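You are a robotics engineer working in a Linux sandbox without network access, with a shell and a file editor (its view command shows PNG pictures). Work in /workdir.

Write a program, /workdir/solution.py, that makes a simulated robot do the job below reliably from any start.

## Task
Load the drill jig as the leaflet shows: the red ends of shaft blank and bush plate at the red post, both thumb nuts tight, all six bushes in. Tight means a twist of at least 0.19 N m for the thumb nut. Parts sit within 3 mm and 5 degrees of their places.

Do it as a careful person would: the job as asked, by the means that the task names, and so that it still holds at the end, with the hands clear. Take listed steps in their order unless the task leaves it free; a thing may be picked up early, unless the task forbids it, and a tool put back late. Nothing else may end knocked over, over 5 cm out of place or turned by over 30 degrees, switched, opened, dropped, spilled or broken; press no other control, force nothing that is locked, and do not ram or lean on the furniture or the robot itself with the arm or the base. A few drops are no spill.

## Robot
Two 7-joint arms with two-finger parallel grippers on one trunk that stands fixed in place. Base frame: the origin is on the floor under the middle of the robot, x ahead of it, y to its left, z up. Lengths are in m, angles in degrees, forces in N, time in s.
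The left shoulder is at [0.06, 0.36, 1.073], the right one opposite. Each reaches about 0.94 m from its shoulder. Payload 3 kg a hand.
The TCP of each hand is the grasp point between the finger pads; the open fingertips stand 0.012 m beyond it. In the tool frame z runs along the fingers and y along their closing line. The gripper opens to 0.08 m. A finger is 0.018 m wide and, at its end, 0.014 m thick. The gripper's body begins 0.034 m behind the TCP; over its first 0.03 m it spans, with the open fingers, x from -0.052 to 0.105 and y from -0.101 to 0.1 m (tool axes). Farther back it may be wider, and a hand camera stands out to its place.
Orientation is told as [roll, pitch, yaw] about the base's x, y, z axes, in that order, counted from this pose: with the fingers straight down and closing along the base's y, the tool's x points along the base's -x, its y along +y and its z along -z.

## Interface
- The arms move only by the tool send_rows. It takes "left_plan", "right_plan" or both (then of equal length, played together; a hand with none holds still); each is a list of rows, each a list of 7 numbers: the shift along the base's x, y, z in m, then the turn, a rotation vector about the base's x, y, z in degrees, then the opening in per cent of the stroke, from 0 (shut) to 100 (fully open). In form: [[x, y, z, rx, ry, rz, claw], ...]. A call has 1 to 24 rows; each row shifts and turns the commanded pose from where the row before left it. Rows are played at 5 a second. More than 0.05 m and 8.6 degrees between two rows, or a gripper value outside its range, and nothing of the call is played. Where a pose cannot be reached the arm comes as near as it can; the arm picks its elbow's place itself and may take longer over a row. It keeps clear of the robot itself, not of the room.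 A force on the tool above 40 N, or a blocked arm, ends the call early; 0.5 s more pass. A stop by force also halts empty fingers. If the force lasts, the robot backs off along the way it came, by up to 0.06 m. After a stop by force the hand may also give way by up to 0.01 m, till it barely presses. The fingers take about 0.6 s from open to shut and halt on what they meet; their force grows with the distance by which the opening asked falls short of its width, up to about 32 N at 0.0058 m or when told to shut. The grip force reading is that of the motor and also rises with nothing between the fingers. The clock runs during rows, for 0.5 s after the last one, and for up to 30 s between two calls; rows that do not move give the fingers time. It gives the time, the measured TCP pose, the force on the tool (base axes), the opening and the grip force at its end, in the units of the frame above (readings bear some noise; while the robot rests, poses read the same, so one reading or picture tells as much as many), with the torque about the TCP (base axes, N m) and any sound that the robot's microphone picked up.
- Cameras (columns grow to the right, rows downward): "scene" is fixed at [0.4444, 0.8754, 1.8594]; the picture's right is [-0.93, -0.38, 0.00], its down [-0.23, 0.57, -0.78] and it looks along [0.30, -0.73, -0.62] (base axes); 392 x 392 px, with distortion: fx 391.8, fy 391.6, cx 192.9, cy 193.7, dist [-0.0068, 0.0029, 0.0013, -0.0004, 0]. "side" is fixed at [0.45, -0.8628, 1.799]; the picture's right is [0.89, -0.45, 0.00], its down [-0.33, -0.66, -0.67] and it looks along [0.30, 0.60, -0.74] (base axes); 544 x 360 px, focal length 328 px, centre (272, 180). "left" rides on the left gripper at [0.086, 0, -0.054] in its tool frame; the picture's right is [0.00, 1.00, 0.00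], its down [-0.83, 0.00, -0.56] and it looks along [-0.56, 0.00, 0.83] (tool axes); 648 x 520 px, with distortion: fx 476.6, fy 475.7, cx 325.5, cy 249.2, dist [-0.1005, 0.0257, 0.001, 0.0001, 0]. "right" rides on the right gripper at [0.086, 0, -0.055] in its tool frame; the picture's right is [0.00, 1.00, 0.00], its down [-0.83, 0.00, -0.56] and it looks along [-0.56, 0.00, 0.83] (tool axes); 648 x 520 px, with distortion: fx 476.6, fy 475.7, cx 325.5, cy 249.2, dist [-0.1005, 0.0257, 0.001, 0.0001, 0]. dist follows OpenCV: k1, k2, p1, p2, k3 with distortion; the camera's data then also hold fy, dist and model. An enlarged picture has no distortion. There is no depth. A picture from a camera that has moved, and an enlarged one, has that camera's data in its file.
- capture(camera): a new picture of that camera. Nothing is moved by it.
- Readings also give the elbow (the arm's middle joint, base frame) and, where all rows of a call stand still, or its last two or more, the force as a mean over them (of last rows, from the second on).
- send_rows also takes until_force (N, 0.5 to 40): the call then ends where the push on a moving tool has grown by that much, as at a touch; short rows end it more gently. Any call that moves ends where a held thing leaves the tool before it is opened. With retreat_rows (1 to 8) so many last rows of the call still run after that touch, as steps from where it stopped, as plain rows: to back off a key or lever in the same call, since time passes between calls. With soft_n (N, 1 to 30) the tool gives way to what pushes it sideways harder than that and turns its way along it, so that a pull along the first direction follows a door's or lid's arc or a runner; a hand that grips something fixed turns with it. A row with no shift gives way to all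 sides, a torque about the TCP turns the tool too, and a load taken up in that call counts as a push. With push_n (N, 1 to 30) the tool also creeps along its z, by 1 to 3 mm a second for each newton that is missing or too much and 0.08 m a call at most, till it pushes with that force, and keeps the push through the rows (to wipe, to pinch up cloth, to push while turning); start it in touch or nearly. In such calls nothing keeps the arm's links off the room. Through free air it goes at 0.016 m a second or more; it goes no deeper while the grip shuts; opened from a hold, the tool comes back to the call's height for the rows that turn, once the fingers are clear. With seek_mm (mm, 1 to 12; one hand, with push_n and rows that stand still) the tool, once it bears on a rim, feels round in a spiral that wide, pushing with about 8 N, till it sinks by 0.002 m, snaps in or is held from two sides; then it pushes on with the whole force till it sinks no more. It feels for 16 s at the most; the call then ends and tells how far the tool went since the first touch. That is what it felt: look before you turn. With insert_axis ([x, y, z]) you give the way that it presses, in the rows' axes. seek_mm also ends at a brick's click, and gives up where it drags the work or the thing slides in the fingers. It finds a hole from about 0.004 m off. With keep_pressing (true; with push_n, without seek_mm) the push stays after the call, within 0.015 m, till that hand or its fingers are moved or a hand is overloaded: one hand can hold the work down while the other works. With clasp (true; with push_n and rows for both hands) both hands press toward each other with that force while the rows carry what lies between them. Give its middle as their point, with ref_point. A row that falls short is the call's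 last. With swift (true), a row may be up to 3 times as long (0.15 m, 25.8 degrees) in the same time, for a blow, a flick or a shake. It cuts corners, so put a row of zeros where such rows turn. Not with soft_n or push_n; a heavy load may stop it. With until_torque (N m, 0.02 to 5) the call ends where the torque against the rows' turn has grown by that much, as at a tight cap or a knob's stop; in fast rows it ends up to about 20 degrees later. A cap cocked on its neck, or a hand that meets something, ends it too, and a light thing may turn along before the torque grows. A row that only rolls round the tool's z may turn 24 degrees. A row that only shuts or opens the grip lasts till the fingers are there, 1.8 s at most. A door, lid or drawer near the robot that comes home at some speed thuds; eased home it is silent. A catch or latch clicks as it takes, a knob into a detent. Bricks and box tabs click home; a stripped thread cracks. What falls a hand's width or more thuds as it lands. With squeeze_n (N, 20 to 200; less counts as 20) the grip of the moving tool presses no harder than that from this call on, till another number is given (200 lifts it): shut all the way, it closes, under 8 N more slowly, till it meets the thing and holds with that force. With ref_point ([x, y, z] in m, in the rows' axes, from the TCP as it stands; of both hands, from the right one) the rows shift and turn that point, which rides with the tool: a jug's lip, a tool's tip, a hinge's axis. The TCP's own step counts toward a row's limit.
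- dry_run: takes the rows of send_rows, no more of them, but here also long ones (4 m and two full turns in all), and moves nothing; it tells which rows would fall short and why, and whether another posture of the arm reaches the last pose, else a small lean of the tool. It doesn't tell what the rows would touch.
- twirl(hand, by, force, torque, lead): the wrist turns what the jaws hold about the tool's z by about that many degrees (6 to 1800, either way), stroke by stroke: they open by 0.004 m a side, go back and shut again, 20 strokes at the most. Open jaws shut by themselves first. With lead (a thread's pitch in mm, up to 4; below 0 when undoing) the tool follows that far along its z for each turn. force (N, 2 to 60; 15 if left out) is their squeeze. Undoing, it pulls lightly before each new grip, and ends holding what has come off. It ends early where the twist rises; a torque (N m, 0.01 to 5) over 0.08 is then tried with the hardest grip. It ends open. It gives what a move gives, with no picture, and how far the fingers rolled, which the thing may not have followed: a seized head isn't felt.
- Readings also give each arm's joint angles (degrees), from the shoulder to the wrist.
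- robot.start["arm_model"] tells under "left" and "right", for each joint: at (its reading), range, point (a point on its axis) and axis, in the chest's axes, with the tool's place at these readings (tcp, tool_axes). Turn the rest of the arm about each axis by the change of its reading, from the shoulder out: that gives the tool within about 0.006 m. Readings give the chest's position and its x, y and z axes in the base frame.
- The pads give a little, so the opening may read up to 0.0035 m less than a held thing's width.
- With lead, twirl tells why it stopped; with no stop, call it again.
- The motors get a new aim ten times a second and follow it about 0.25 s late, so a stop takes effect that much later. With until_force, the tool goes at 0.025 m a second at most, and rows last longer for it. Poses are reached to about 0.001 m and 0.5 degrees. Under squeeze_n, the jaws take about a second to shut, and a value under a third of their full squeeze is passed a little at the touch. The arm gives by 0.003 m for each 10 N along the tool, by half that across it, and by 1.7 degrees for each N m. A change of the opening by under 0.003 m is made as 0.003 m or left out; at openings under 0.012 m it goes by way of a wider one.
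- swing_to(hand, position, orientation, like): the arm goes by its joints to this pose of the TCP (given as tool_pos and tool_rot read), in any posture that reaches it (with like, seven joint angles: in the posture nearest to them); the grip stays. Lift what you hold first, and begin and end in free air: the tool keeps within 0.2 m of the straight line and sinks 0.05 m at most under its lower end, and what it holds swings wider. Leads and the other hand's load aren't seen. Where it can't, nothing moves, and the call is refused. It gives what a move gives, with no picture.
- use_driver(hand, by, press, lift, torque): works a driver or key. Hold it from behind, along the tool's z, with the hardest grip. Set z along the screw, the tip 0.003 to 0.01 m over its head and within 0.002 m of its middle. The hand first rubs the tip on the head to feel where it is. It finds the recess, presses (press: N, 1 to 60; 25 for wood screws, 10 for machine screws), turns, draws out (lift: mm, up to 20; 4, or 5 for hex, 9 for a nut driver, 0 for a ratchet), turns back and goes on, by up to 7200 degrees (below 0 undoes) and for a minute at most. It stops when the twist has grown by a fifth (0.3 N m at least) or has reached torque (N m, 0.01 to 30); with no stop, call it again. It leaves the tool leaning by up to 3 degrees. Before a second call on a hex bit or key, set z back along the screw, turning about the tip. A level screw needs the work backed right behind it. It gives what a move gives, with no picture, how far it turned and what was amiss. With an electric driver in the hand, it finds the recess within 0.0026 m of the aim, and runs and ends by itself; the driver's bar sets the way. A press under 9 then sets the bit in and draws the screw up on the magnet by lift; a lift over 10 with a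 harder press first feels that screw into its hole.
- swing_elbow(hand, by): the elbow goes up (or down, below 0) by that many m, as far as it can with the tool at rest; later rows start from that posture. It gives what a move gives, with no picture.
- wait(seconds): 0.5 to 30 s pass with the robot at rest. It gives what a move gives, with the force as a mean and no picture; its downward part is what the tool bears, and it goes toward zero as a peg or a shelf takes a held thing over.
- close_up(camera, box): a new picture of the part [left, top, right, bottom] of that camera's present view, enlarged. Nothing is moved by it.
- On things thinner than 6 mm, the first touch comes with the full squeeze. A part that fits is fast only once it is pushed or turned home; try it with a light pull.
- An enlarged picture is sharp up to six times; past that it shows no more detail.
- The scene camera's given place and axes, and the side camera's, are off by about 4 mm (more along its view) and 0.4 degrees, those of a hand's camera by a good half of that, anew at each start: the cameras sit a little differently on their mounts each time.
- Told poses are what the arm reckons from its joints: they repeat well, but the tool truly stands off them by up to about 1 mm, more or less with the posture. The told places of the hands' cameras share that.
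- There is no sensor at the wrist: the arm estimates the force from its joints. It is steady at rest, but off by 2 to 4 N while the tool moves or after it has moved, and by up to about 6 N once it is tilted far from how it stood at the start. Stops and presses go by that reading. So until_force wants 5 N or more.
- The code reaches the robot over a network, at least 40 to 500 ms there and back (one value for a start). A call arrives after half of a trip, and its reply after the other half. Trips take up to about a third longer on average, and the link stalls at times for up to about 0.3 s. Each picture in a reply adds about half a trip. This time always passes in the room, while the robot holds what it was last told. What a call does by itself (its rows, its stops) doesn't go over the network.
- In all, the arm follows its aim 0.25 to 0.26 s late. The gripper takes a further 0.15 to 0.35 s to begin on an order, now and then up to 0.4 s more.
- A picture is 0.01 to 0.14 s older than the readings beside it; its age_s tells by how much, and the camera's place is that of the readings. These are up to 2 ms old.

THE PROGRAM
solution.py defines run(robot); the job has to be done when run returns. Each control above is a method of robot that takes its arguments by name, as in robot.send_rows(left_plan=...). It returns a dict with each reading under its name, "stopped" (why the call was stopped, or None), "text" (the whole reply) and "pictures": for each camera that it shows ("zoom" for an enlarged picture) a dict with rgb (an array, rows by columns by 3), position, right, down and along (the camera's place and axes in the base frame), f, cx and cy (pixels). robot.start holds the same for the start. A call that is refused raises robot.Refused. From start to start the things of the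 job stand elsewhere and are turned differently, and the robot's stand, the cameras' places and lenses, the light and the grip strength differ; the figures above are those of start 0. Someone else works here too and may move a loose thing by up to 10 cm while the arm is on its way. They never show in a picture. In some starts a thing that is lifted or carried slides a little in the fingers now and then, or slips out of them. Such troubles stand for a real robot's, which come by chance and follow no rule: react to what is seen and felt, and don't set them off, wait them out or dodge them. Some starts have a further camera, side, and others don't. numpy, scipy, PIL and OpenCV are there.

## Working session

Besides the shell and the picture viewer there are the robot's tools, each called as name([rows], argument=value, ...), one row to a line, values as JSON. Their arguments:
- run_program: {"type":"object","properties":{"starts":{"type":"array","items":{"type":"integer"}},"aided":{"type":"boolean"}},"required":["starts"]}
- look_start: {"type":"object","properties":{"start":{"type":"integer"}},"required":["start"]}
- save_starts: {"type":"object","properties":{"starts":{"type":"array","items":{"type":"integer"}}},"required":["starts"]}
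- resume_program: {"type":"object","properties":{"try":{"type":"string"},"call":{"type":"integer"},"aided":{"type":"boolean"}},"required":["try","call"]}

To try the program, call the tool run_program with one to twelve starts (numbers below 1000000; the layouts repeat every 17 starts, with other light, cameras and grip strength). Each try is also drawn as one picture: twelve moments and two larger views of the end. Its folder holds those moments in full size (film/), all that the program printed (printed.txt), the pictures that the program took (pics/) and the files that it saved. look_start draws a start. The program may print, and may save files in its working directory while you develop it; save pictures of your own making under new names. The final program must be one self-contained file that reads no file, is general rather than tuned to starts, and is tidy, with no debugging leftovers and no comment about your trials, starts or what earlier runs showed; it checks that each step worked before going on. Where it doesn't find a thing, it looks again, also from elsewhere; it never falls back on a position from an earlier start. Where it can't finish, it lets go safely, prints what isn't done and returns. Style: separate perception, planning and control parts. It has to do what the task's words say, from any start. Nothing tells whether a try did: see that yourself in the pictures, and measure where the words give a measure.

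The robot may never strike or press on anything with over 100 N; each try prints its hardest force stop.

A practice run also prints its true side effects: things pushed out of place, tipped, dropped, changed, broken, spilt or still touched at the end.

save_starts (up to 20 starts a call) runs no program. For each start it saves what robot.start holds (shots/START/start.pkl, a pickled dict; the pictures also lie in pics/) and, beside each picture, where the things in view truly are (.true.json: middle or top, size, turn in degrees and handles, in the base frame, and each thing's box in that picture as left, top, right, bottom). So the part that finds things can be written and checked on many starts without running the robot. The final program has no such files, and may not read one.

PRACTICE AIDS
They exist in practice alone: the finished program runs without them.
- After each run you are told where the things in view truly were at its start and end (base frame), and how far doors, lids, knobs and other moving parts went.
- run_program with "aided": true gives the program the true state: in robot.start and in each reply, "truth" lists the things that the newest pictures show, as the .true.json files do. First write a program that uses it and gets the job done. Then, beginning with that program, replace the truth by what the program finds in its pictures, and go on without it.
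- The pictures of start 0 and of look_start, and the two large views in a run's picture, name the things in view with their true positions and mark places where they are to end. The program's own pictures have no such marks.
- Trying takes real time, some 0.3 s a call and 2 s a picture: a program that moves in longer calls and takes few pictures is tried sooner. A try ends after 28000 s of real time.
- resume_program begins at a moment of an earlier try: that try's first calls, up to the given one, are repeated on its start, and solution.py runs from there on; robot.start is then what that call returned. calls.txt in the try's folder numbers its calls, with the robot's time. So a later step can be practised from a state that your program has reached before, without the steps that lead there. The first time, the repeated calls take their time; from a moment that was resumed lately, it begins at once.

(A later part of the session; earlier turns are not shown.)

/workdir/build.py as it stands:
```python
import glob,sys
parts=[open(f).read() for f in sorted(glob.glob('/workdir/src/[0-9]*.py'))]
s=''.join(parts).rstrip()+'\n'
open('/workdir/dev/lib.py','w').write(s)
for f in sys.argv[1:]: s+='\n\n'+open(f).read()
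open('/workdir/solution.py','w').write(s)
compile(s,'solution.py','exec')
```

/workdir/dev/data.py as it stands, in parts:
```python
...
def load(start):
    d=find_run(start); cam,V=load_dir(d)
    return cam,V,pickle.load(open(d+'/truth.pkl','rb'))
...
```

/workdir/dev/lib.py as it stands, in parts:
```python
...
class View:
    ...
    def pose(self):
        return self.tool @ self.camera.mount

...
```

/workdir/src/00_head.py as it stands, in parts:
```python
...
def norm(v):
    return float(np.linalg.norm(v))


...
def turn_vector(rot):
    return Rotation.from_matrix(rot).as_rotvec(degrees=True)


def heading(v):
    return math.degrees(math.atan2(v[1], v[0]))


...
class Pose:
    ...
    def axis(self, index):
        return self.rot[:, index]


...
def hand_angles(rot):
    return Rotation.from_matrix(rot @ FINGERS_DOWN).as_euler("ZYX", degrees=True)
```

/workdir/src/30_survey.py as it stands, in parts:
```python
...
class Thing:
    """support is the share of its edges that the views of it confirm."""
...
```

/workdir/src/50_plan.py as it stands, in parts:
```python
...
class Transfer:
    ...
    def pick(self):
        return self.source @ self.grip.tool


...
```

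```bash
cd /workdir && df -h . && du -sh runs && python3 - <<'E'
import json,glob
f=sorted(glob.glob('shots/0/pics/*right.true.json'))
print(f)
d=json.load(open(glob.glob('shots/0/pics/*scene.true.json')[0]))
for t in (d if isinstance(d,list) else d.get('things',d)): print(t)
E
cat dev/exp_base.py; ls runs/010_start17 runs/010_start17/pics | head -40
```

```text
Filesystem      Size  Used Avail Use% Mounted on
/dev/vda        252G  1.9G   80G   3% /
390M	runs
['shots/0/pics/000_right.true.json']
{'name': 'vee block', 'centre': [0.543, -0.488, 0.815], 'size': [0.03, 0.036, 0.03], 'yaw': -9.0, 'tilt': 0, 'foot_top_z': [0.8, 0.83], 'box': [284, 190, 295, 202]}
{'name': 'vee block', 'centre': [0.632, -0.508, 0.815], 'size': [0.03, 0.036, 0.03], 'yaw': -13.0, 'tilt': 0, 'foot_top_z': [0.8, 0.83], 'box': [265, 183, 275, 194]}
{'name': 'shaft blank', 'centre': [0.474, -0.23, 0.819], 'size': [0.25, 0.01, 0.01], 'yaw': 90.0, 'tilt': 0, 'foot_top_z': [0.814, 0.824], 'box': [287, 218, 301, 264]}
{'name': 'bush plate', 'centre': [0.541, -0.266, 0.806], 'size': [0.298, 0.032, 0.012], 'yaw': -85.0, 'tilt': 0, 'foot_top_z': [0.8, 0.812], 'box': [269, 205, 287, 261]}
{'name': 'drill bush', 'centre': [0.534, 0.01, 0.815], 'size': [0.016, 0.016, 0.02], 'yaw': -90.0, 'tilt': 0, 'foot_top_z': [0.805, 0.825], 'box': [261, 280, 267, 285]}
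{'name': 'drill bush', 'centre': [0.489, -0.054, 0.81], 'size': [0.016, 0.016, 0.02], 'yaw': 127.0, 'tilt': 0, 'foot_top_z': [0.8, 0.82], 'box': [278, 271, 283, 277]}
{'name': 'drill bush', 'centre': [0.609, 0.091, 0.81], 'size': [0.016, 0.016, 0.02], 'yaw': 49.0, 'tilt': 0, 'foot_top_z': [0.8, 0.82], 'box': [233, 292, 238, 299]}
{'name': 'drill bush', 'centre': [0.57, -0.026, 0.815], 'size': [0.016, 0.016, 0.02], 'yaw': -90.0, 'tilt': 0, 'foot_top_z': [0.805, 0.825], 'box': [253, 269, 258, 274]}
{'name': 'drill bush', 'centre': [0.662, -0.018, 0.81], 'size': [0.016, 0.016, 0.02], 'yaw': 115.0, 'tilt': 0, 'foot_top_z': [0.8, 0.82], 'box': [227, 263, 232, 270]}
{'name': 'drill bush', 'centre': [0.697, -0.103, 0.81], 'size': [0.016, 0.016, 0.02], 'yaw': 103.0, 'tilt': 0, 'foot_top_z': [0.8, 0.82], 'box': [225, 244, 229, 251]}
{'name': 'thumb nut', 'centre': [0.444, -0.014, 0.807], 'size': [0.026, 0.026, 0.014], 'yaw': 17.0, 'tilt': 0, 'foot_top_z': [0.8, 0.814], 'box': [287, 283, 296, 291]}
{'name': 'thumb nut', 'centre': [0.467, -0.471, 0.807], 'size': [0.026, 0.026, 0.014], 'yaw': -99.0, 'tilt': 0, 'foot_top_z': [0.8, 0.814], 'box': [303, 200, 310, 206]}
{'name': 'green plug', 'centre': [0.463, 0.121, 0.806], 'size': [0.013, 0.013, 0.046], 'yaw': -180.0, 'tilt': 90, 'foot_top_z': [0.799, 0.814], 'box': [274, 312, 280, 325]}
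{'name': 'red plug', 'centre': [0.494, 0.126, 0.806], 'size': [0.013, 0.013, 0.046], 'yaw': 0.0, 'tilt': 90, 'foot_top_z': [0.799, 0.814], 'box': [264, 311, 270, 323]}
{'name': 'blue plug', 'centre': [0.521, 0.121, 0.806], 'size': [0.013, 0.013, 0.046], 'yaw': -180.0, 'tilt': 90, 'foot_top_z': [0.799, 0.814], 'box': [256, 306, 262, 319]}
{'name': 'yellow plug', 'centre': [0.55, 0.126, 0.806], 'size': [0.013, 0.013, 0.046], 'yaw': -180.0, 'tilt': 90, 'foot_top_z': [0.799, 0.814], 'box': [247, 305, 253, 317]}
import pickle
np.set_printoptions(precision=2,suppress=True,linewidth=160)
class Rig:
    def __init__(s,robot):
        s.robot=robot; s.arm=Arm(robot,'right'); s.left=Arm(robot,'left'); s.log=[]
        s.cam=None
        if 'right' in robot.start.get('pictures',{}): s.cam=Camera(robot.start['pictures']['right'],s.arm.pose)
        else: s.cam=Camera(robot.capture(camera='right')['pictures']['right'],s.arm.pose)
    def look(s,points=None,most=4,tag=''):
        if points is None: d=s.robot.capture(camera='right'); pic=d['pictures']['right']
        else: d=s.robot.close_up(camera='right',box=s.cam.box_round(s.arm.pose,points,most)); pic=d['pictures']['zoom']
        s.truth=d.get('truth')
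        s.log.append(dict(pos=s.arm.pose.pos,rot=s.arm.pose.rot,gap=s.arm.gap,tag=tag,told=(s.cam.told.pos,s.cam.told.rot),mount=(s.cam.mount.pos,s.cam.mount.rot))); pickle.dump(s.log,open('log.pkl','wb'))
        return View(pic,s.cam,s.arm.pose.pos,s.arm.gap)
    def see(s,point,yaw,tilt,dist,size=None,tag=''):
        s.arm.move(s.cam.tool_to_see(np.array(point),hand_rot(yaw,tilt),dist),rest=2)
        return s.look(None if size is None else np.array(point)+size*np.vstack([np.eye(3),-np.eye(3)]),tag=tag)
    def say(s,n):
        a=s.arm; print(n,a.pose.pos*1000,hand_angles(a.pose.rot),'F',a.force,'gap',round(a.gap*1000,1),a.stopped)
def show(b): return f'{b.pose.pos*1000} ang {Rotation.from_matrix(b.pose.rot).as_euler("ZYX",degrees=True)} sup {b.support:.2f}/{b.seen}'
def truth_of(robot,name):
    return [t for t in robot.start['truth'] if t['name']==name]
def calibrate(g,jig0,plate0):
    T=(jig0.pos+plate0.pos)/2+0.015*Z
    V=[g.see(T+dy*Y,y,t,d) for y,t,d,dy in ((0,34,.26,0),(-85,5,.22,-.07),(0,0,.22,.08),(90,5,.22,.08),(180,28,.24,-.07),(90,30,.22,-.08))]
    jig=Body(jig_edges,jig0,[.01,.01,.01,0,0,3]); pl=Body(plate_edges,plate0,[.01,.01,.01,0,0,3])
    fit_bodies(V,[jig,pl],(6,5,4,3,2,1.2,.8,.5),calibrate=True); print(show(jig),show(pl),g.cam.mount.pos*1000)
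    return jig.pose,pl.pose

def extra(a): return [l for l in a.text.split('\n') if not l.startswith(('left_','right_','t:','chest','right joints'))]
def reach(a,p):
    w=p.pos-0.207*p.axis(2)-a.shoulder; z=p.axis(2); al=w@z; side=norm(w-al*z)
    return math.hypot(al,side-0.088)
runs/010_start17:
calls.txt
film
film.png
log.pkl
pics
printed.txt
solution.py
truth.pkl

runs/010_start17/pics:
000_left.json
000_left.png
000_right.json
000_right.png
000_scene.json
000_scene.png
000_side.json
000_side.png
004_right.json
004_right.png
006_right.json
006_right.png
009_right.json
009_right.png
011_right.json
011_right.png
014_right.json
014_right.png
016_right.json
016_right.png
019_right.json
019_right.png
021_right.json
021_right.png
024_right.json
024_right.png
026_right.json
026_right.png
029_right.json
```

View /workdir/runs/008_start0/film.png

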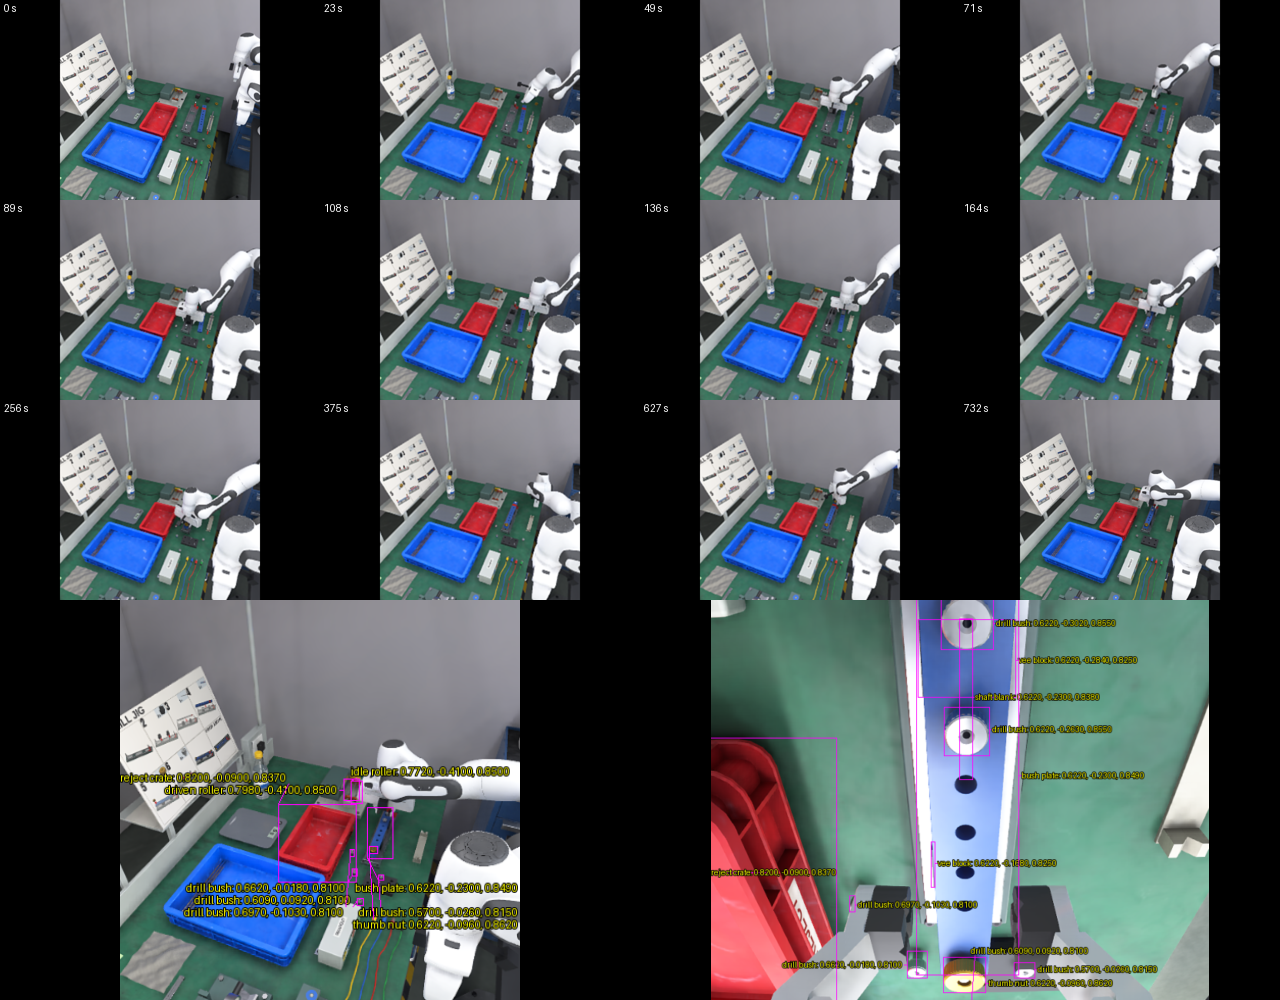

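```bash
cd /workdir && cat > dev/dbg.py <<'E'
import pickle, time, traceback, functools
np.set_printoptions(precision=1, suppress=True, linewidth=170)
class Rec:
    def __init__(s, robot, save=True):
        s._r = robot; s.Refused = robot.Refused; s.start = robot.start; s.n = 0; s.npic = 0; s.t = 0; s.truth = {}; s.last = robot.start
        s._f = open('rec.pkl', 'wb') if save else None
        s._dump('start', {}, robot.start)
    def _dump(s, name, kw, d):
        e = dict(d)
        if e.get('pictures'): e['pictures'] = {k: {a: b for a, b in p.items() if a != 'rgb'} for k, p in e['pictures'].items()}
        if s._f: pickle.dump((name, kw, e), s._f); s._f.flush()
        if d.get('truth'): s.now = d['truth']
        if 't' in d: s.t = d['t']; s.last = d
    def __getattr__(s, name):
        f = getattr(s._r, name)
        def g(**kw):
            s.n += 1
            d = f(**kw); s._dump(name, kw, d)
            if d.get('pictures'): s.npic += 1
            if name in ('twirl',) or d.get('stopped') or kw.get('seek_mm') or 'sound' in d.get('text', '').lower() or 'heard' in d.get('text', '').lower():
                lines = [l for l in d['text'].split('\n') if l and not l.startswith(('left_', 'right_', 't:', 'chest', 'right joints', 'truth'))]
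                say(name, {k: v for k, v in kw.items() if 'plan' not in k}, ' | '.join(lines)[:260], 'z %.1f' % (d['right_tool_pos'][2] * 1000) if 'right_tool_pos' in d else '')
            return d
        return g
R = None
def say(*a): print(f'[{R.n} p{R.npic} {R.t:.0f}s]', *a, flush=True)
def ps(p): return f'{p.pos*1000} {Rotation.from_matrix(p.rot).as_euler("ZYX", degrees=True)}'
def ts(p): return f'{p.pos*1000} {hand_angles(p.rot)}'
def vs_truth(th):
    c = [t for t in getattr(R, 'now', []) if t['name'] == th.kind.name and 'centre' in t]
    if not c: return ''
    t = min(c, key=lambda t: norm(t['centre'] - th.middle))
    return f'err {(th.middle - t["centre"])*1000} tilt {t["tilt"]} yaw {t["yaw"]}'
def th_s(th): return 'None' if th is None else f'{th.kind.name} {th.middle*1000} up {th.pose.rot[2,2]:.2f} s{th.support:.2f} {vs_truth(th)}'
def tr_s(t):
    if t is None: return 'NONE'
    return 'c%.1f g%.1f sw%.0f firm %d seat %s room%.0f sh%.0f pick %s place %s tool %s' % (t.cost, t.grip.cost, t.grip.sweep*1000, t.grip.firm, t.seat and round(t.seat.pos[0]*1000), t.room*1000, t.short*1000, np.round(hand_angles(t.pick.rot))[:2], np.round(hand_angles((t.target@t.grip.tool).rot))[:2], np.round(t.grip.tool.pos*1000, 1)[::2])
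def trace(owner, name, after):
    f = owner[name] if isinstance(owner, dict) else getattr(owner, name)
    def g(*a, **k):
        t0 = time.process_time(); r = f(*a, **k); dt = time.process_time() - t0
        try:
            m = after(r, *a, **k)
            if m: say(name, m, f'({dt:.0f}s)' if dt > 3 else '')
        except Exception: traceback.print_exc()
        return r
    if isinstance(owner, dict): owner[name] = g
    else: setattr(owner, name, g)
G = globals()
trace(G, 'locate_jig', lambda r, views, rough: r and ps(r.jig.pose) + f' mount {(views[0].camera.mount.pos-views[0].camera.told.pos)*1000}')
trace(Bench, 'recognise', lambda r, s, th, views: f'{th.kind.name} guess {th.middle*1000} -> {th_s(r)}')
trace(Bench, 'correction', lambda r, s, *a: f'{(r(s.jig.pose.pos)-s.jig.pose.pos)*1000} yaw {heading(r.axis(0)):.2f}')
trace(Planner, 'next_move', lambda r, s, *a: th_s(s.thing) + ' :: ' + tr_s(r))
trace(Hand, 'take', lambda r, s, *a: f'gap {s.load.gap*1000:.1f} hold {ps(s.load.hold)} joints {s.arm.joints}')
trace(G, 'fit_held', lambda r, kind, view, hold: r and f'{kind.name} moved {(r(kind.middle)-hold(kind.middle))*1000} {turn_vector(r.rot@hold.rot.T)} {vs_truth(Thing(kind, view.tool@r))}' or 'none')
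trace(Hand, 'insert', lambda r, s, *a: f'off goal {((s.arm.pose@s.load.hold).pos-r.pos)*1000} F {np.array(R.last["right_contact_force"])}')
trace(Hand, 'set_down', lambda r, s, target: ps(target))
trace(Hand, 'prove_tight', lambda r, *a: str(r))
trace(Arm, 'twist', lambda r, s, *a, **k: f'{a} {k} -> {r:.0f} gap {s.gap*1000:.1f}')
trace(G, 'is_seated', lambda r, th, views, seat, *a: f'{r} {vs_truth(Thing(th.kind, seat))}')
def run(robot, save=True):
    global R, JOB
    R = Rec(robot, save)
    try:
        JOB = Job(R); JOB.run()
    except Exception:
        if not save: raise
        print(traceback.format_exc())
    say('end, cpu %.0f' % time.process_time())
E
cat > dev/replay.py <<'E'
import pickle,glob,sys,cv2,numpy as np
def rundir(run,start=None): return glob.glob(f'/workdir/runs/{int(run):03d}_start{start if start is not None else "*"}')[0]
def records(d):
    out=[]
    with open(d+'/rec.pkl','rb') as f:
        while True:
            try: out.append(pickle.load(f))
            except EOFError: return out
def picfiles(d):
    fs=[f for f in glob.glob(d+'/pics/*.png') if not f.split('/')[-1].startswith('000_')]
    return sorted(fs,key=lambda f:int(f.split('/')[-1].split('_')[0]))
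class End(BaseException): pass
class Replay:
    class Refused(Exception): pass
    def __init__(s,d,until=10**9):
        s.rec=records(d); s.start=s.rec[0][2]; s.i=0; s.until=until
        n=sum(bool(r[2].get('pictures')) for r in s.rec[1:]); s.files=picfiles(d)[-n:]; s.k=0
    def __getattr__(s,name):
        def g(**kw):
            s.i+=1
            if s.i>=len(s.rec) or s.i>s.until: raise End('end of record')
            n,k,d=s.rec[s.i]
            if n!=name: raise End(f'diverged at {s.i}: {name} vs {n}')
            d=dict(d)
            if d.get('pictures'):
                d['pictures']={c:dict(p,rgb=cv2.imread(s.files[s.k])[:,:,::-1].copy()) for c,p in d['pictures'].items()}; s.k+=1
            return d
        return g
E
python3 build.py dev/dbg.py && echo ok
```

```text
ok
```

run_program(starts=[0,2,6,7], aided=true)

```text
start 0: the program ran to its end; ended at 1033 s after 412 calls; force stops 0; side effects: none; picture: runs/017_start0/film.png
truly, at the start (base frame, m): vee block middle [0.543, -0.488, 0.815], turned -9.0 degrees; vee block middle [0.632, -0.508, 0.815], turned -13.0 degrees; shaft blank middle [0.474, -0.23, 0.819], turned 90.0 degrees; bush plate middle [0.541, -0.266, 0.806], turned -85.0 degrees; drill bush middle [0.534, 0.01, 0.815], turned -90.0 degrees; drill bush middle [0.489, -0.054, 0.81], turned 127.0 degrees; drill bush middle [0.609, 0.091, 0.81], turned 49.0 degrees; drill bush middle [0.57, -0.026, 0.815], turned -90.0 degrees; drill bush middle [0.662, -0.018, 0.81], turned 115.0 degrees; drill bush middle [0.697, -0.103, 0.81], turned 103.0 degrees; thumb nut middle [0.444, -0.014, 0.807], turned 17.0 degrees; thumb nut middle [0.467, -0.471, 0.807], turned -99.0 degrees; green plug middle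 [0.463, 0.121, 0.806], turned -180.0 degrees; red plug middle [0.494, 0.126, 0.806], turned 0.0 degrees; blue plug middle [0.521, 0.121, 0.806], turned -180.0 degrees; yellow plug middle [0.55, 0.126, 0.806], turned -180.0 degrees
truly, at the end (base frame, m): vee block middle [0.622, -0.168, 0.825], turned -90.0 degrees; vee block middle [0.622, -0.284, 0.825], turned 90.0 degrees; shaft blank middle [0.622, -0.229, 0.838], turned -90.0 degrees; bush plate middle [0.622, -0.23, 0.849], turned -90.0 degrees; drill bush middle [0.622, -0.209, 0.855], turned -90.0 degrees; drill bush middle [0.622, -0.182, 0.855], turned 157.0 degrees; drill bush middle [0.622, -0.302, 0.855], turned 9.0 degrees; drill bush middle [0.622, -0.155, 0.855], turned -90.0 degrees; drill bush middle [0.622, -0.236, 0.855], turned -165.0 degrees; drill bush middle [0.622, -0.264, 0.855], turned 64.0 degrees; thumb nut middle [0.622, -0.096, 0.862], turned -7.0 degrees; thumb nut middle [0.622, -0.364, 0.862], turned -126.0 degrees; idle roller middle [0.772, -0.41, 0.85], turned to 0.0 degrees (shut 0.0, open 360.0); power key of the roller stand middle [0.742, -0.41, 0.821], slid to -0.0 (shut 0.0, open 0.002); driven roller middle [0.798, -0.41, 0.85], turned to 0.0 degrees (shut 0.0, open 360.0); reject crate middle [0.82, -0.09, 0.837], turned -90.0 degrees
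truly, parts that move: idle roller turns from 0 (shut) to 360 (open) degrees: 0 at the start, 0 to 0 on the way, 0 at the end; power key of the roller stand slides from 0 (shut) to 2 (open) mm: -0 at the start, -0 to -0 on the way, -0 at the end; driven roller turns from 0 (shut) to 360 (open) degrees: 0 at the start, 0 to 0 on the way, 0 at the end; right bench drawer slides from 0 (shut) to 340 (open) mm: 0 at the start, 0 to 0 on the way, 0 at the end
w 157.0 
[325 p71 850s] next_move drill bush [662.8 -18.5 810. ] up 1.00 s0.96 err [ 0.8 -0.5  0. ] tilt 0 yaw 115.0 :: c1.6 g0.9 sw0 firm 1 seat 6 room4 sh0 pick [10.  0.] place [90.  0.] tool [-3. 23.] 
[334 p73 867s] take gap 14.4 hold [-3.2  0.  23.3] [ 180.    -0.4 -180. ] joints [ 38.3  40.1 -10.1  93.9   8.8  46.4  14.5] 
[336 p74 871s] fit_held drill bush moved [ 0.3  0.2 -0.2] [-0. -1. -0.] err [-0.5 -1.   0. ] tilt 0 yaw -165.0 
[336 p74 871s] correction [ 0.1 -0.1  0.3] yaw -0.03 
[342 p74 880s] insert off goal [ 0.2 -0.4  0.8] F [-1.6 -1.6  5.1] 
[345 p75 884s] is_seated True err [ 0.1 -0.2 -0.2] tilt 0 yaw -165.0 
[345 p75 884s] next_move drill bush [609.3  91.  809.5] up 1.00 s0.92 err [ 0.3  0.  -0.5] tilt 0 yaw 49.0 :: c4.5 g2.1 sw0 firm 1 seat 72 room4 sh0 pick [-140.    6.] place [180.   6.] tool [ 4.  24.1] (6s)
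[356 p77 908s] take gap 14.8 hold [ 1.2  0.  24.3] [ 180.     6.2 -180. ] joints [  19.1   42.9   23.5   94.1  -23.7   41.5 -167.1] 
[359 p78 915s] fit_held drill bush moved [ 0.8  0.3 -0.5] [0.  0.4 0. ] err [ 1.1 -0.8  1.1] tilt 1 yaw 9.0 
[359 p78 915s] correction [ 0.5 -0.6  0.9] yaw 0.03 
[365 p78 924s] insert off goal [ 0.4 -0.1  0.6] F [-2.  -2.   4.7] 
[368 p79 928s] is_seated True err [ 0.5 -0.8  0.3] tilt 0 yaw 9.0 
[368 p79 928s] next_move drill bush [ 697.4 -103.4  809.5] up 1.00 s0.96 err [ 0.4 -0.4 -0.5] tilt 0 yaw 103.0 :: c14.1 g6.8 sw5 firm 0 seat None room4 sh0 pick [ -9. -13.] place [ -9. -13.] tool [-6.4 27.5] (52s)
[380 p81 979s] take gap 14.8 hold [ 0.5 -4.3 28.5] [ 170.6  -12.7 -177.4] joints [ 37.7  36.1 -15.2 104.8   2.3  29.8  33.4] 
[384 p81 990s] set_down [ 530.  -104.2  799.4] [0. 0. 0.] 
[388 p83 996s] recognise drill bush guess [ 530.  -104.2  809.4] -> drill bush [ 530.8 -103.3  810.4] up 1.00 s0.90 err [-0.2  0.7  0.4] tilt 0 yaw 104.0 
[388 p83 996s] next_move drill bush [ 530.8 -103.3  810.4] up 1.00 s0.90 err [-0.2  0.7  0.4] tilt 0 yaw 104.0 :: c0.8 g0.2 sw0 firm 1 seat 33 room4 sh0 pick [-40.   0.] place [-80.   0.] tool [ 0. 23.] 
[400 p85 1013s] take gap 14.8 hold [ 0.3  0.  23.5] [180.    0.4 180. ] joints [ 42.1  19.1 -13.1 130.    8.8  31.8  62.6] 
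[402 p86 1017s] fit_held drill bush moved [ 0.6  0.2 -0.3] [ 0.1 -0.3  0. ] err [0.  1.2 0.9] tilt 1 yaw 64.0 
[402 p86 1017s] correction [ 0.5 -0.   0.9] yaw -0.01 
[408 p86 1026s] insert off goal [0.5 0.5 0.8] F [-3.3 -2.2  5.1] 
[411 p87 1030s] is_seated True err [0.5 0.8 0.3] tilt 0 yaw 64.0 
The jig is loaded.
[412 p87 1032s] end, cpu 99

start 2: the program ran to its end; ended at 1038 s after 382 calls; force stops 0; side effects: none; picture: runs/017_start2/film.png
truly, at the start (base frame, m): vee block middle [0.63, -0.249, 0.815], turned -38.0 degrees; vee block middle [0.493, -0.458, 0.815], turned -156.0 degrees; shaft blank middle [0.424, -0.23, 0.819], turned 90.0 degrees; bush plate middle [0.491, -0.249, 0.806], turned -92.0 degrees; drill bush middle [0.484, 0.01, 0.815], turned -90.0 degrees; drill bush middle [0.52, 0.01, 0.815], turned -105.0 degrees; drill bush middle [0.569, 0.06, 0.81], turned 78.0 degrees; drill bush middle [0.609, -0.055, 0.81], turned -173.0 degrees; drill bush middle [0.609, 0.072, 0.81], turned -6.0 degrees; drill bush middle [0.608, 0.009, 0.81], turned -156.0 degrees; thumb nut middle [0.412, -0.013, 0.807], turned 71.0 degrees; thumb nut middle [0.4, -0.47, 0.807], turned -44.0 degrees; idle roller middle [0.722, -0.41, 0.85], turned to 0.0 degrees (shut 0.0, open 360.0); driven roller middle [0.748, -0.41, 0.85], turned to 0.0 degrees (shut 0.0, open 360.0); power key of the roller stand middle [0.692, -0.41, 0.821], slid to -0.0 (shut 0.0, open 0.002); yellow plug middle [0.5, 0.126, 0.806], turned -180.0 degrees
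truly, at the end (base frame, m): vee block middle [0.572, -0.168, 0.825], turned -90.0 degrees; vee block middle [0.572, -0.284, 0.825], turned -90.0 degrees; shaft blank middle [0.572, -0.229, 0.838], turned -90.0 degrees; bush plate middle [0.572, -0.23, 0.849], turned -90.0 degrees; drill bush middle [0.573, -0.155, 0.855], turned -90.0 degrees; drill bush middle [0.572, -0.209, 0.855], turned -102.0 degrees; drill bush middle [0.572, -0.263, 0.855], turned 78.0 degrees; drill bush middle [0.572, -0.182, 0.855], turned -102.0 degrees; drill bush middle [0.573, -0.302, 0.855], turned -106.0 degrees; drill bush middle [0.573, -0.236, 0.855], turned -86.0 degrees; thumb nut middle [0.572, -0.096, 0.862], turned -8.0 degrees; thumb nut middle [0.572, -0.364, 0.862], turned -68.0 degrees; idle roller middle [0.722, -0.41, 0.85], turned to 0.0 degrees (shut 0.0, open 360.0); power key of the roller stand middle [0.692, -0.41, 0.821], slid to -0.0 (shut 0.0, open 0.002); driven roller middle [0.748, -0.41, 0.85], turned to 0.0 degrees (shut 0.0, open 360.0); reject crate middle [0.77, -0.09, 0.837], turned -90.0 degrees
truly, parts that move: idle roller turns from 0 (shut) to 360 (open) degrees: 0 at the start, 0 to 0 on the way, 0 at the end; driven roller turns from 0 (shut) to 360 (open) degrees: 0 at the start, 0 to 0 on the way, 0 at the end; power key of the roller stand slides from 0 (shut) to 2 (open) mm: -0 at the start, -0 to -0 on the way, -0 at the end; right bench drawer slides from 0 (shut) to 340 (open) mm: 0 at the start, 0 to 0 on the way, 0 at the end
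rrection [0.3 0.1 0.2] yaw -0.02 
[333 p72 933s] send_rows {'until_force': 10} stopped in row 7 (right hand): the force on the tool changed by as much as was asked; the commanded pose now lies on the row's line, as far along as the tool got z 878.5
[334 p72 939s] send_rows {'push_n': 10, 'seek_mm': 4, 'insert_axis': [0, 0, -1]} the right tool went since the first touch: [-0.0008, -0.0012, 0.0] | stopped in row 3 (right hand): it sank and bears again, or is held from two sides; the commanded pose is now the measured one z 869.8
[334 p72 939s] insert off goal [-0.1 -1.5  1.2] F [ 2.5  2.  -0.9] 
[337 p73 943s] is_seated True err [ 0.8  1.  -1.3] tilt 0 yaw -102.0 
[337 p73 943s] next_move drill bush [609.2  72.4 809.5] up 1.00 s0.95 err [ 0.2  0.4 -0.5] tilt 0 yaw -6.0 :: c8.0 g4.6 sw0 firm 1 seat 72 room4 sh0 pick [-140.   38.] place [120.  38.] tool [ 1.1 26.2] (15s)
[349 p75 978s] take gap 15.0 hold [-14.6  -0.   21.2] [180.   37.8 180. ] joints [  31.6   39.6   -2.7  105.1  -75.1   -7.9 -112.2] 
[352 p76 984s] fit_held drill bush moved [ 0.1 -0.2  0.1] [-0.  -0.1  0. ] err [ 1.1 -0.   0.3] tilt 0 yaw -106.0 
[352 p76 984s] correction [ 0.6 -0.5  0.4] yaw 0.03 
[358 p76 992s] send_rows {'until_force': 10} stopped in row 5 (right hand): the force on the tool changed by as much as was asked; the commanded pose now lies on the row's line, as far along as the tool got z 880.3
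[359 p76 995s] send_rows {'push_n': 10, 'seek_mm': 4, 'insert_axis': [0, 0, -1]} the right tool went since the first touch: [-0.0002, -0.0001, -0.0091] | stopped in row 3 (right hand): it sank and bears again, or is held from two sides; the commanded pose is now the measured one z 871.1
[359 p76 995s] insert off goal [ 0.6 -0.2  1.4] F [-0.7  0.9 -1.6] 
[362 p77 999s] is_seated True err [ 0.2  0.3 -1. ] tilt 0 yaw -106.0 
[362 p77 999s] next_move drill bush [608.6  10.  809.3] up 1.00 s0.97 err [ 0.6  1.  -0.7] tilt 0 yaw -156.0 :: c2.5 g1.3 sw0 firm 1 seat 6 room4 sh0 pick [20. -6.] place [90. -6.] tool [-1.  24.4] 
[370 p79 1017s] take gap 15.0 hold [ 1.5 -0.  25. ] [-180.    -5.9  180. ] joints [ 41.8  33.5  -8.  106.7   5.2  34.5  11.1] 
[372 p80 1022s] fit_held drill bush moved [ 0.4 -0.2 -0.2] [-0.  -1.2  0. ] err [ 0.3  0.5 -0.5] tilt 0 yaw -86.0 
[372 p80 1022s] correction [0.3 0.2 0.2] yaw 0.07 
[378 p80 1031s] insert off goal [ 0.6 -0.7  0.9] F [ 0.4 -0.1  3. ] 
[381 p81 1035s] is_seated True err [-0.2  1.1 -1.3] tilt 0 yaw -86.0 
The jig is loaded.
[382 p81 1038s] end, cpu 93

start 6: the program ran to its end; ended at 687 s after 230 calls; force stops 0; side effects: none; picture: runs/017_start6/film.png
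truly, at the start (base frame, m): vee block middle [0.648, -0.43, 0.815], turned -8.0 degrees; vee block middle [0.696, -0.302, 0.815], turned 169.0 degrees; shaft blank middle [0.474, -0.23, 0.819], turned 90.0 degrees; bush plate middle [0.545, -0.211, 0.806], turned -86.0 degrees; drill bush middle [0.466, -0.058, 0.81], turned -96.0 degrees; drill bush middle [0.534, -0.026, 0.815], turned -90.0 degrees; drill bush middle [0.611, -0.057, 0.81], turned -114.0 degrees; drill bush middle [0.551, 0.073, 0.81], turned 171.0 degrees; drill bush middle [0.674, -0.021, 0.81], turned 23.0 degrees; drill bush middle [0.59, 0.104, 0.81], turned -119.0 degrees; thumb nut middle [0.468, -0.008, 0.807], turned -88.0 degrees; thumb nut middle [0.522, -0.503, 0.807], turned -64.0 degrees; power key of the roller stand middle [0.742, -0.41, 0.821], slid to -0.0 (shut 0.0, open 0.002); idle roller middle [0.772, -0.41, 0.85], turned to 0.0 degrees (shut 0.0, open 360.0); driven roller middle [0.798, -0.41, 0.85], turned to 0.0 degrees (shut 0.0, open 360.0); green plug middle [0.463, 0.121, 0.806], turned -180.0 degrees
truly, at the end (base frame, m): vee block middle [0.622, -0.284, 0.825], turned -90.0 degrees; vee block middle [0.696, -0.302, 0.815], turned 169.0 degrees; shaft blank middle [0.474, -0.23, 0.819], turned 90.0 degrees; bush plate middle [0.545, -0.211, 0.806], turned -86.0 degrees; drill bush middle [0.466, -0.058, 0.81], turned -96.0 degrees; drill bush middle [0.534, -0.026, 0.815], turned -90.0 degrees; drill bush middle [0.611, -0.057, 0.81], turned -114.0 degrees; drill bush middle [0.551, 0.073, 0.81], turned 171.0 degrees; drill bush middle [0.674, -0.021, 0.81], turned 23.0 degrees; drill bush middle [0.59, 0.104, 0.81], turned -119.0 degrees; thumb nut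 middle [0.468, -0.008, 0.807], turned -88.0 degrees; thumb nut middle [0.522, -0.503, 0.807], turned -64.0 degrees; idle roller middle [0.772, -0.41, 0.85], turned to 0.0 degrees (shut 0.0, open 360.0); driven roller middle [0.798, -0.41, 0.85], turned to 0.0 degrees (shut 0.0, open 360.0); power key of the roller stand middle [0.742, -0.41, 0.821], slid to -0.0 (shut 0.0, open 0.002); reject crate middle [0.82, -0.09, 0.837], turned -90.0 degrees
truly, parts that move: power key of the roller stand slides from 0 (shut) to 2 (open) mm: -0 at the start, -0 to -0 on the way, -0 at the end; idle roller turns from 0 (shut) to 360 (open) degrees: 0 at the start, 0 to 0 on the way, 0 at the end; driven roller turns from 0 (shut) to 360 (open) degrees: 0 at the start, 0 to 0 on the way, 0 at the end
 sw0 firm 1 seat -62 room4 sh0 pick [-11. -25.] place [-90. -25.] tool [-7.2 30.4] (33s)
vee block: the vee block is not between the fingers
[162 p57 434s] recognise vee block guess [ 696.2 -302.3  815.8] -> vee block [ 696.8 -302.4  815.1] up 1.00 s0.75 err [ 0.8 -0.4  0.1] tilt 0 yaw 169.0 
[162 p57 434s] next_move vee block [ 696.8 -302.4  815.1] up 1.00 s0.75 err [ 0.8 -0.4  0.1] tilt 0 yaw 169.0 :: c24.9 g10.8 sw0 firm 1 seat -62 room4 sh0 pick [-11. -25.] place [-90. -25.] tool [-7.2 30.4] (32s)
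vee block: the vee block is not between the fingers
[175 p61 484s] recognise vee block guess [ 696.5 -302.5  815.6] -> vee block [ 696.9 -302.5  815.3] up 1.00 s0.75 err [ 0.9 -0.5  0.3] tilt 0 yaw 169.0 
[175 p61 484s] next_move vee block [ 696.9 -302.5  815.3] up 1.00 s0.75 err [ 0.9 -0.5  0.3] tilt 0 yaw 169.0 :: c24.9 g10.8 sw0 firm 1 seat -62 room4 sh0 pick [-11. -25.] place [-90. -25.] tool [-7.2 30.4] (32s)
vee block: the vee block is not between the fingers
[187 p65 533s] recognise vee block guess [ 696.4 -302.6  815.6] -> vee block [ 696.8 -302.4  815.3] up 1.00 s0.75 err [ 0.8 -0.4  0.3] tilt 0 yaw 169.0 
[187 p65 533s] next_move vee block [ 696.8 -302.4  815.3] up 1.00 s0.75 err [ 0.8 -0.4  0.3] tilt 0 yaw 169.0 :: c24.9 g10.8 sw0 firm 1 seat -62 room4 sh0 pick [-11. -25.] place [-90. -25.] tool [-7.2 30.4] (32s)
vee block: the vee block is not between the fingers
[201 p69 584s] recognise vee block guess [ 696.1 -302.9  815.6] -> vee block [ 696.5 -302.6  815.7] up 1.00 s1.00 err [ 0.5 -0.6  0.7] tilt 0 yaw 169.0 
[201 p69 584s] next_move vee block [ 696.5 -302.6  815.7] up 1.00 s1.00 err [ 0.5 -0.6  0.7] tilt 0 yaw 169.0 :: c19.4 g8.7 sw0 firm 1 seat None room4 sh0 pick [-11. -20.] place [  0. -20.] tool [-9.5 26.4] (27s)
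vee block: the vee block is not between the fingers
[215 p73 632s] recognise vee block guess [ 696.2 -302.8  815.9] -> vee block [ 696.8 -302.5  815.2] up 1.00 s0.80 err [ 0.8 -0.5  0.2] tilt 0 yaw 169.0 
[215 p73 632s] next_move vee block [ 696.8 -302.5  815.2] up 1.00 s0.80 err [ 0.8 -0.5  0.2] tilt 0 yaw 169.0 :: c19.4 g8.7 sw0 firm 1 seat None room4 sh0 pick [-11. -20.] place [  0. -20.] tool [-9.5 26.4] (31s)
vee block: the vee block is not between the fingers
[229 p77 683s] recognise vee block guess [ 696.2 -302.4  815.6] -> vee block [ 696.5 -302.6  815.6] up 1.00 s0.76 err [ 0.5 -0.6  0.6] tilt 0 yaw 169.0 
Not done: 1 x vee block, 1 x shaft blank, 1 x bush plate, 2 x thumb nut, 6 x drill bush
[230 p77 687s] end, cpu 356

start 7: the program ran to its end; ended at 157 s after 72 calls; force stops 0; side effects: none; picture: runs/017_start7/film.png
truly, at the start (base frame, m): vee block middle [0.724, -0.485, 0.815], turned -48.0 degrees; vee block middle [0.573, -0.493, 0.815], turned 161.0 degrees; shaft blank middle [0.524, -0.23, 0.819], turned 90.0 degrees; bush plate middle [0.583, -0.208, 0.806], turned -102.0 degrees; drill bush middle [0.65, -0.062, 0.81], turned 0.0 degrees; drill bush middle [0.513, 0.024, 0.81], turned -6.0 degrees; drill bush middle [0.734, -0.054, 0.81], turned -77.0 degrees; drill bush middle [0.649, 0.114, 0.81], turned -38.0 degrees; drill bush middle [0.732, -0.008, 0.81], turned 23.0 degrees; drill bush middle [0.715, 0.056, 0.81], turned -47.0 degrees; thumb nut middle [0.512, -0.025, 0.807], turned -93.0 degrees; thumb nut middle [0.521, -0.405, 0.807], turned 98.0 degrees; power key of the roller stand middle [0.792, -0.41, 0.821], slid to -0.0 (shut 0.0, open 0.002); idle roller middle [0.822, -0.41, 0.85],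 turned to 0.0 degrees (shut 0.0, open 360.0); dial arm middle [0.838, 0.566, 0.925], turned to -0.0 degrees (shut 0.0, open 100.0); dial plunger middle [0.825, 0.57, 0.874], slid to -0.0 (shut 0.0, open 0.008)
truly, at the end (base frame, m): vee block middle [0.724, -0.485, 0.815], turned -48.0 degrees; vee block middle [0.573, -0.493, 0.815], turned 161.0 degrees; shaft blank middle [0.524, -0.23, 0.819], turned 90.0 degrees; bush plate middle [0.583, -0.208, 0.806], turned -102.0 degrees; drill bush middle [0.65, -0.062, 0.81], turned 0.0 degrees; drill bush middle [0.513, 0.024, 0.81], turned -6.0 degrees; drill bush middle [0.734, -0.054, 0.81], turned -77.0 degrees; drill bush middle [0.649, 0.114, 0.81], turned -38.0 degrees; drill bush middle [0.732, -0.008, 0.81], turned 23.0 degrees; drill bush middle [0.715, 0.056, 0.81], turned -47.0 degrees; thumb nut middle [0.512, -0.025, 0.807], turned -93.0 degrees; thumb nut middle [0.521, -0.405, 0.807], turned 98.0 degrees; yellow plug middle [0.6, 0.126, 0.806], turned -180.0 degrees; blue plug middle [0.571, 0.121, 0.806], turned -180.0 degrees; red plug middle [0.544, 0.126, 0.806], turned 0.0 degrees; crate for good shafts middle [0.98, 0.23, 0.837], turned -90.0 degrees
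truly, parts that move: power key of the roller stand slides from 0 (shut) to 2 (open) mm: -0 at the start, -0 to -0 on the way, -0 at the end; idle roller turns from 0 (shut) to 360 (open) degrees: 0 at the start, 0 to 0 on the way, 0 at the end; dial arm turns from 0 (shut) to 100 (open) degrees: -0 at the start, -0 to -0 on the way, -0 at the end; dial plunger slides from 0 (shut) to 8 (open) mm: -0 at the start, -0 to -0 on the way, -0 at the end; driven roller turns from 0 (shut) to 360 (open) degrees: 0 at the start, 0 to 0 on the way, 0 at the end
[26 p13 43s] locate_jig [ 671.3 -229.5  799.4] [-90.   0.   0.] mount [-2.9  1.9  3.6] (6s)
[31 p15 62s] recognise vee block guess [ 573.3 -491.5  814.4] -> vee block [ 573.1 -491.9  814.7] up 1.00 s0.86 err [ 0.1  1.1 -0.3] tilt 0 yaw 161.0 
[35 p17 70s] recognise vee block guess [ 721.3 -483.5  814.4] -> vee block [ 723.6 -484.2  815.1] up 1.00 s0.93 err [-0.4  0.8  0.1] tilt 0 yaw -48.0 
[35 p17 70s] recognise shaft blank guess [ 523.3 -227.5  818.4] -> shaft blank [ 523.5 -229.4  819.6] up 1.00 s0.65 err [-0.5  0.6  0.6] tilt 0 yaw 90.0 
[35 p17 70s] recognise bush plate guess [ 583.3 -207.5  805.4] -> bush plate [ 582.4 -207.6  806. ] up 1.00 s0.82 err [-0.6  0.4  0. ] tilt 0 yaw -102.0 
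[39 p19 91s] recognise thumb nut guess [ 521.3 -405.5  806.4] -> thumb nut [ 520.3 -404.2  807.4] up 1.00 s0.90 err [-0.7  0.8  0.4] tilt 0 yaw 98.0 
[43 p21 97s] recognise thumb nut guess [513.3 -25.5 806.4] -> thumb nut [511.4 -24.7 807.3] up 1.00 s0.90 err [-0.6  0.3  0.3] tilt 0 yaw -93.0 
[47 p23 103s] recognise drill bush guess [511.3  24.5 809.4] -> drill bush [512.9  24.7 810. ] up 1.00 s0.95 err [-0.1  0.7  0. ] tilt 0 yaw -6.0 
[51 p25 110s] recognise drill bush guess [647.3 114.5 809.4] -> drill bush [648.4 114.1 809.6] up 1.00 s0.92 err [-0.6  0.1 -0.4] tilt 0 yaw -38.0 
[58 p27 127s] recognise drill bush guess [713.3  56.5 809.4] -> drill bush [715.   56.5 809.8] up 1.00 s0.79 err [-0.   0.5 -0.2] tilt 0 yaw -47.0 
[62 p29 134s] recognise drill bush guess [649.3 -61.5 809.4] -> drill bush [649.7 -61.2 809.8] up 1.00 s0.95 err [-0.3  0.8 -0.2] tilt 0 yaw 0.0 
[67 p31 143s] recognise drill bush guess [729.3  -7.5 809.4] -> drill bush [731.6  -7.4 809.7] up 1.00 s1.00 err [-0.4  0.6 -0.3] tilt 0 yaw 23.0 
Stopped: the arm can't reach a place to look from
Not done: 2 x vee block, 1 x shaft blank, 1 x bush plate, 2 x thumb nut, 6 x drill bush
[72 p32 157s] end, cpu 35
```

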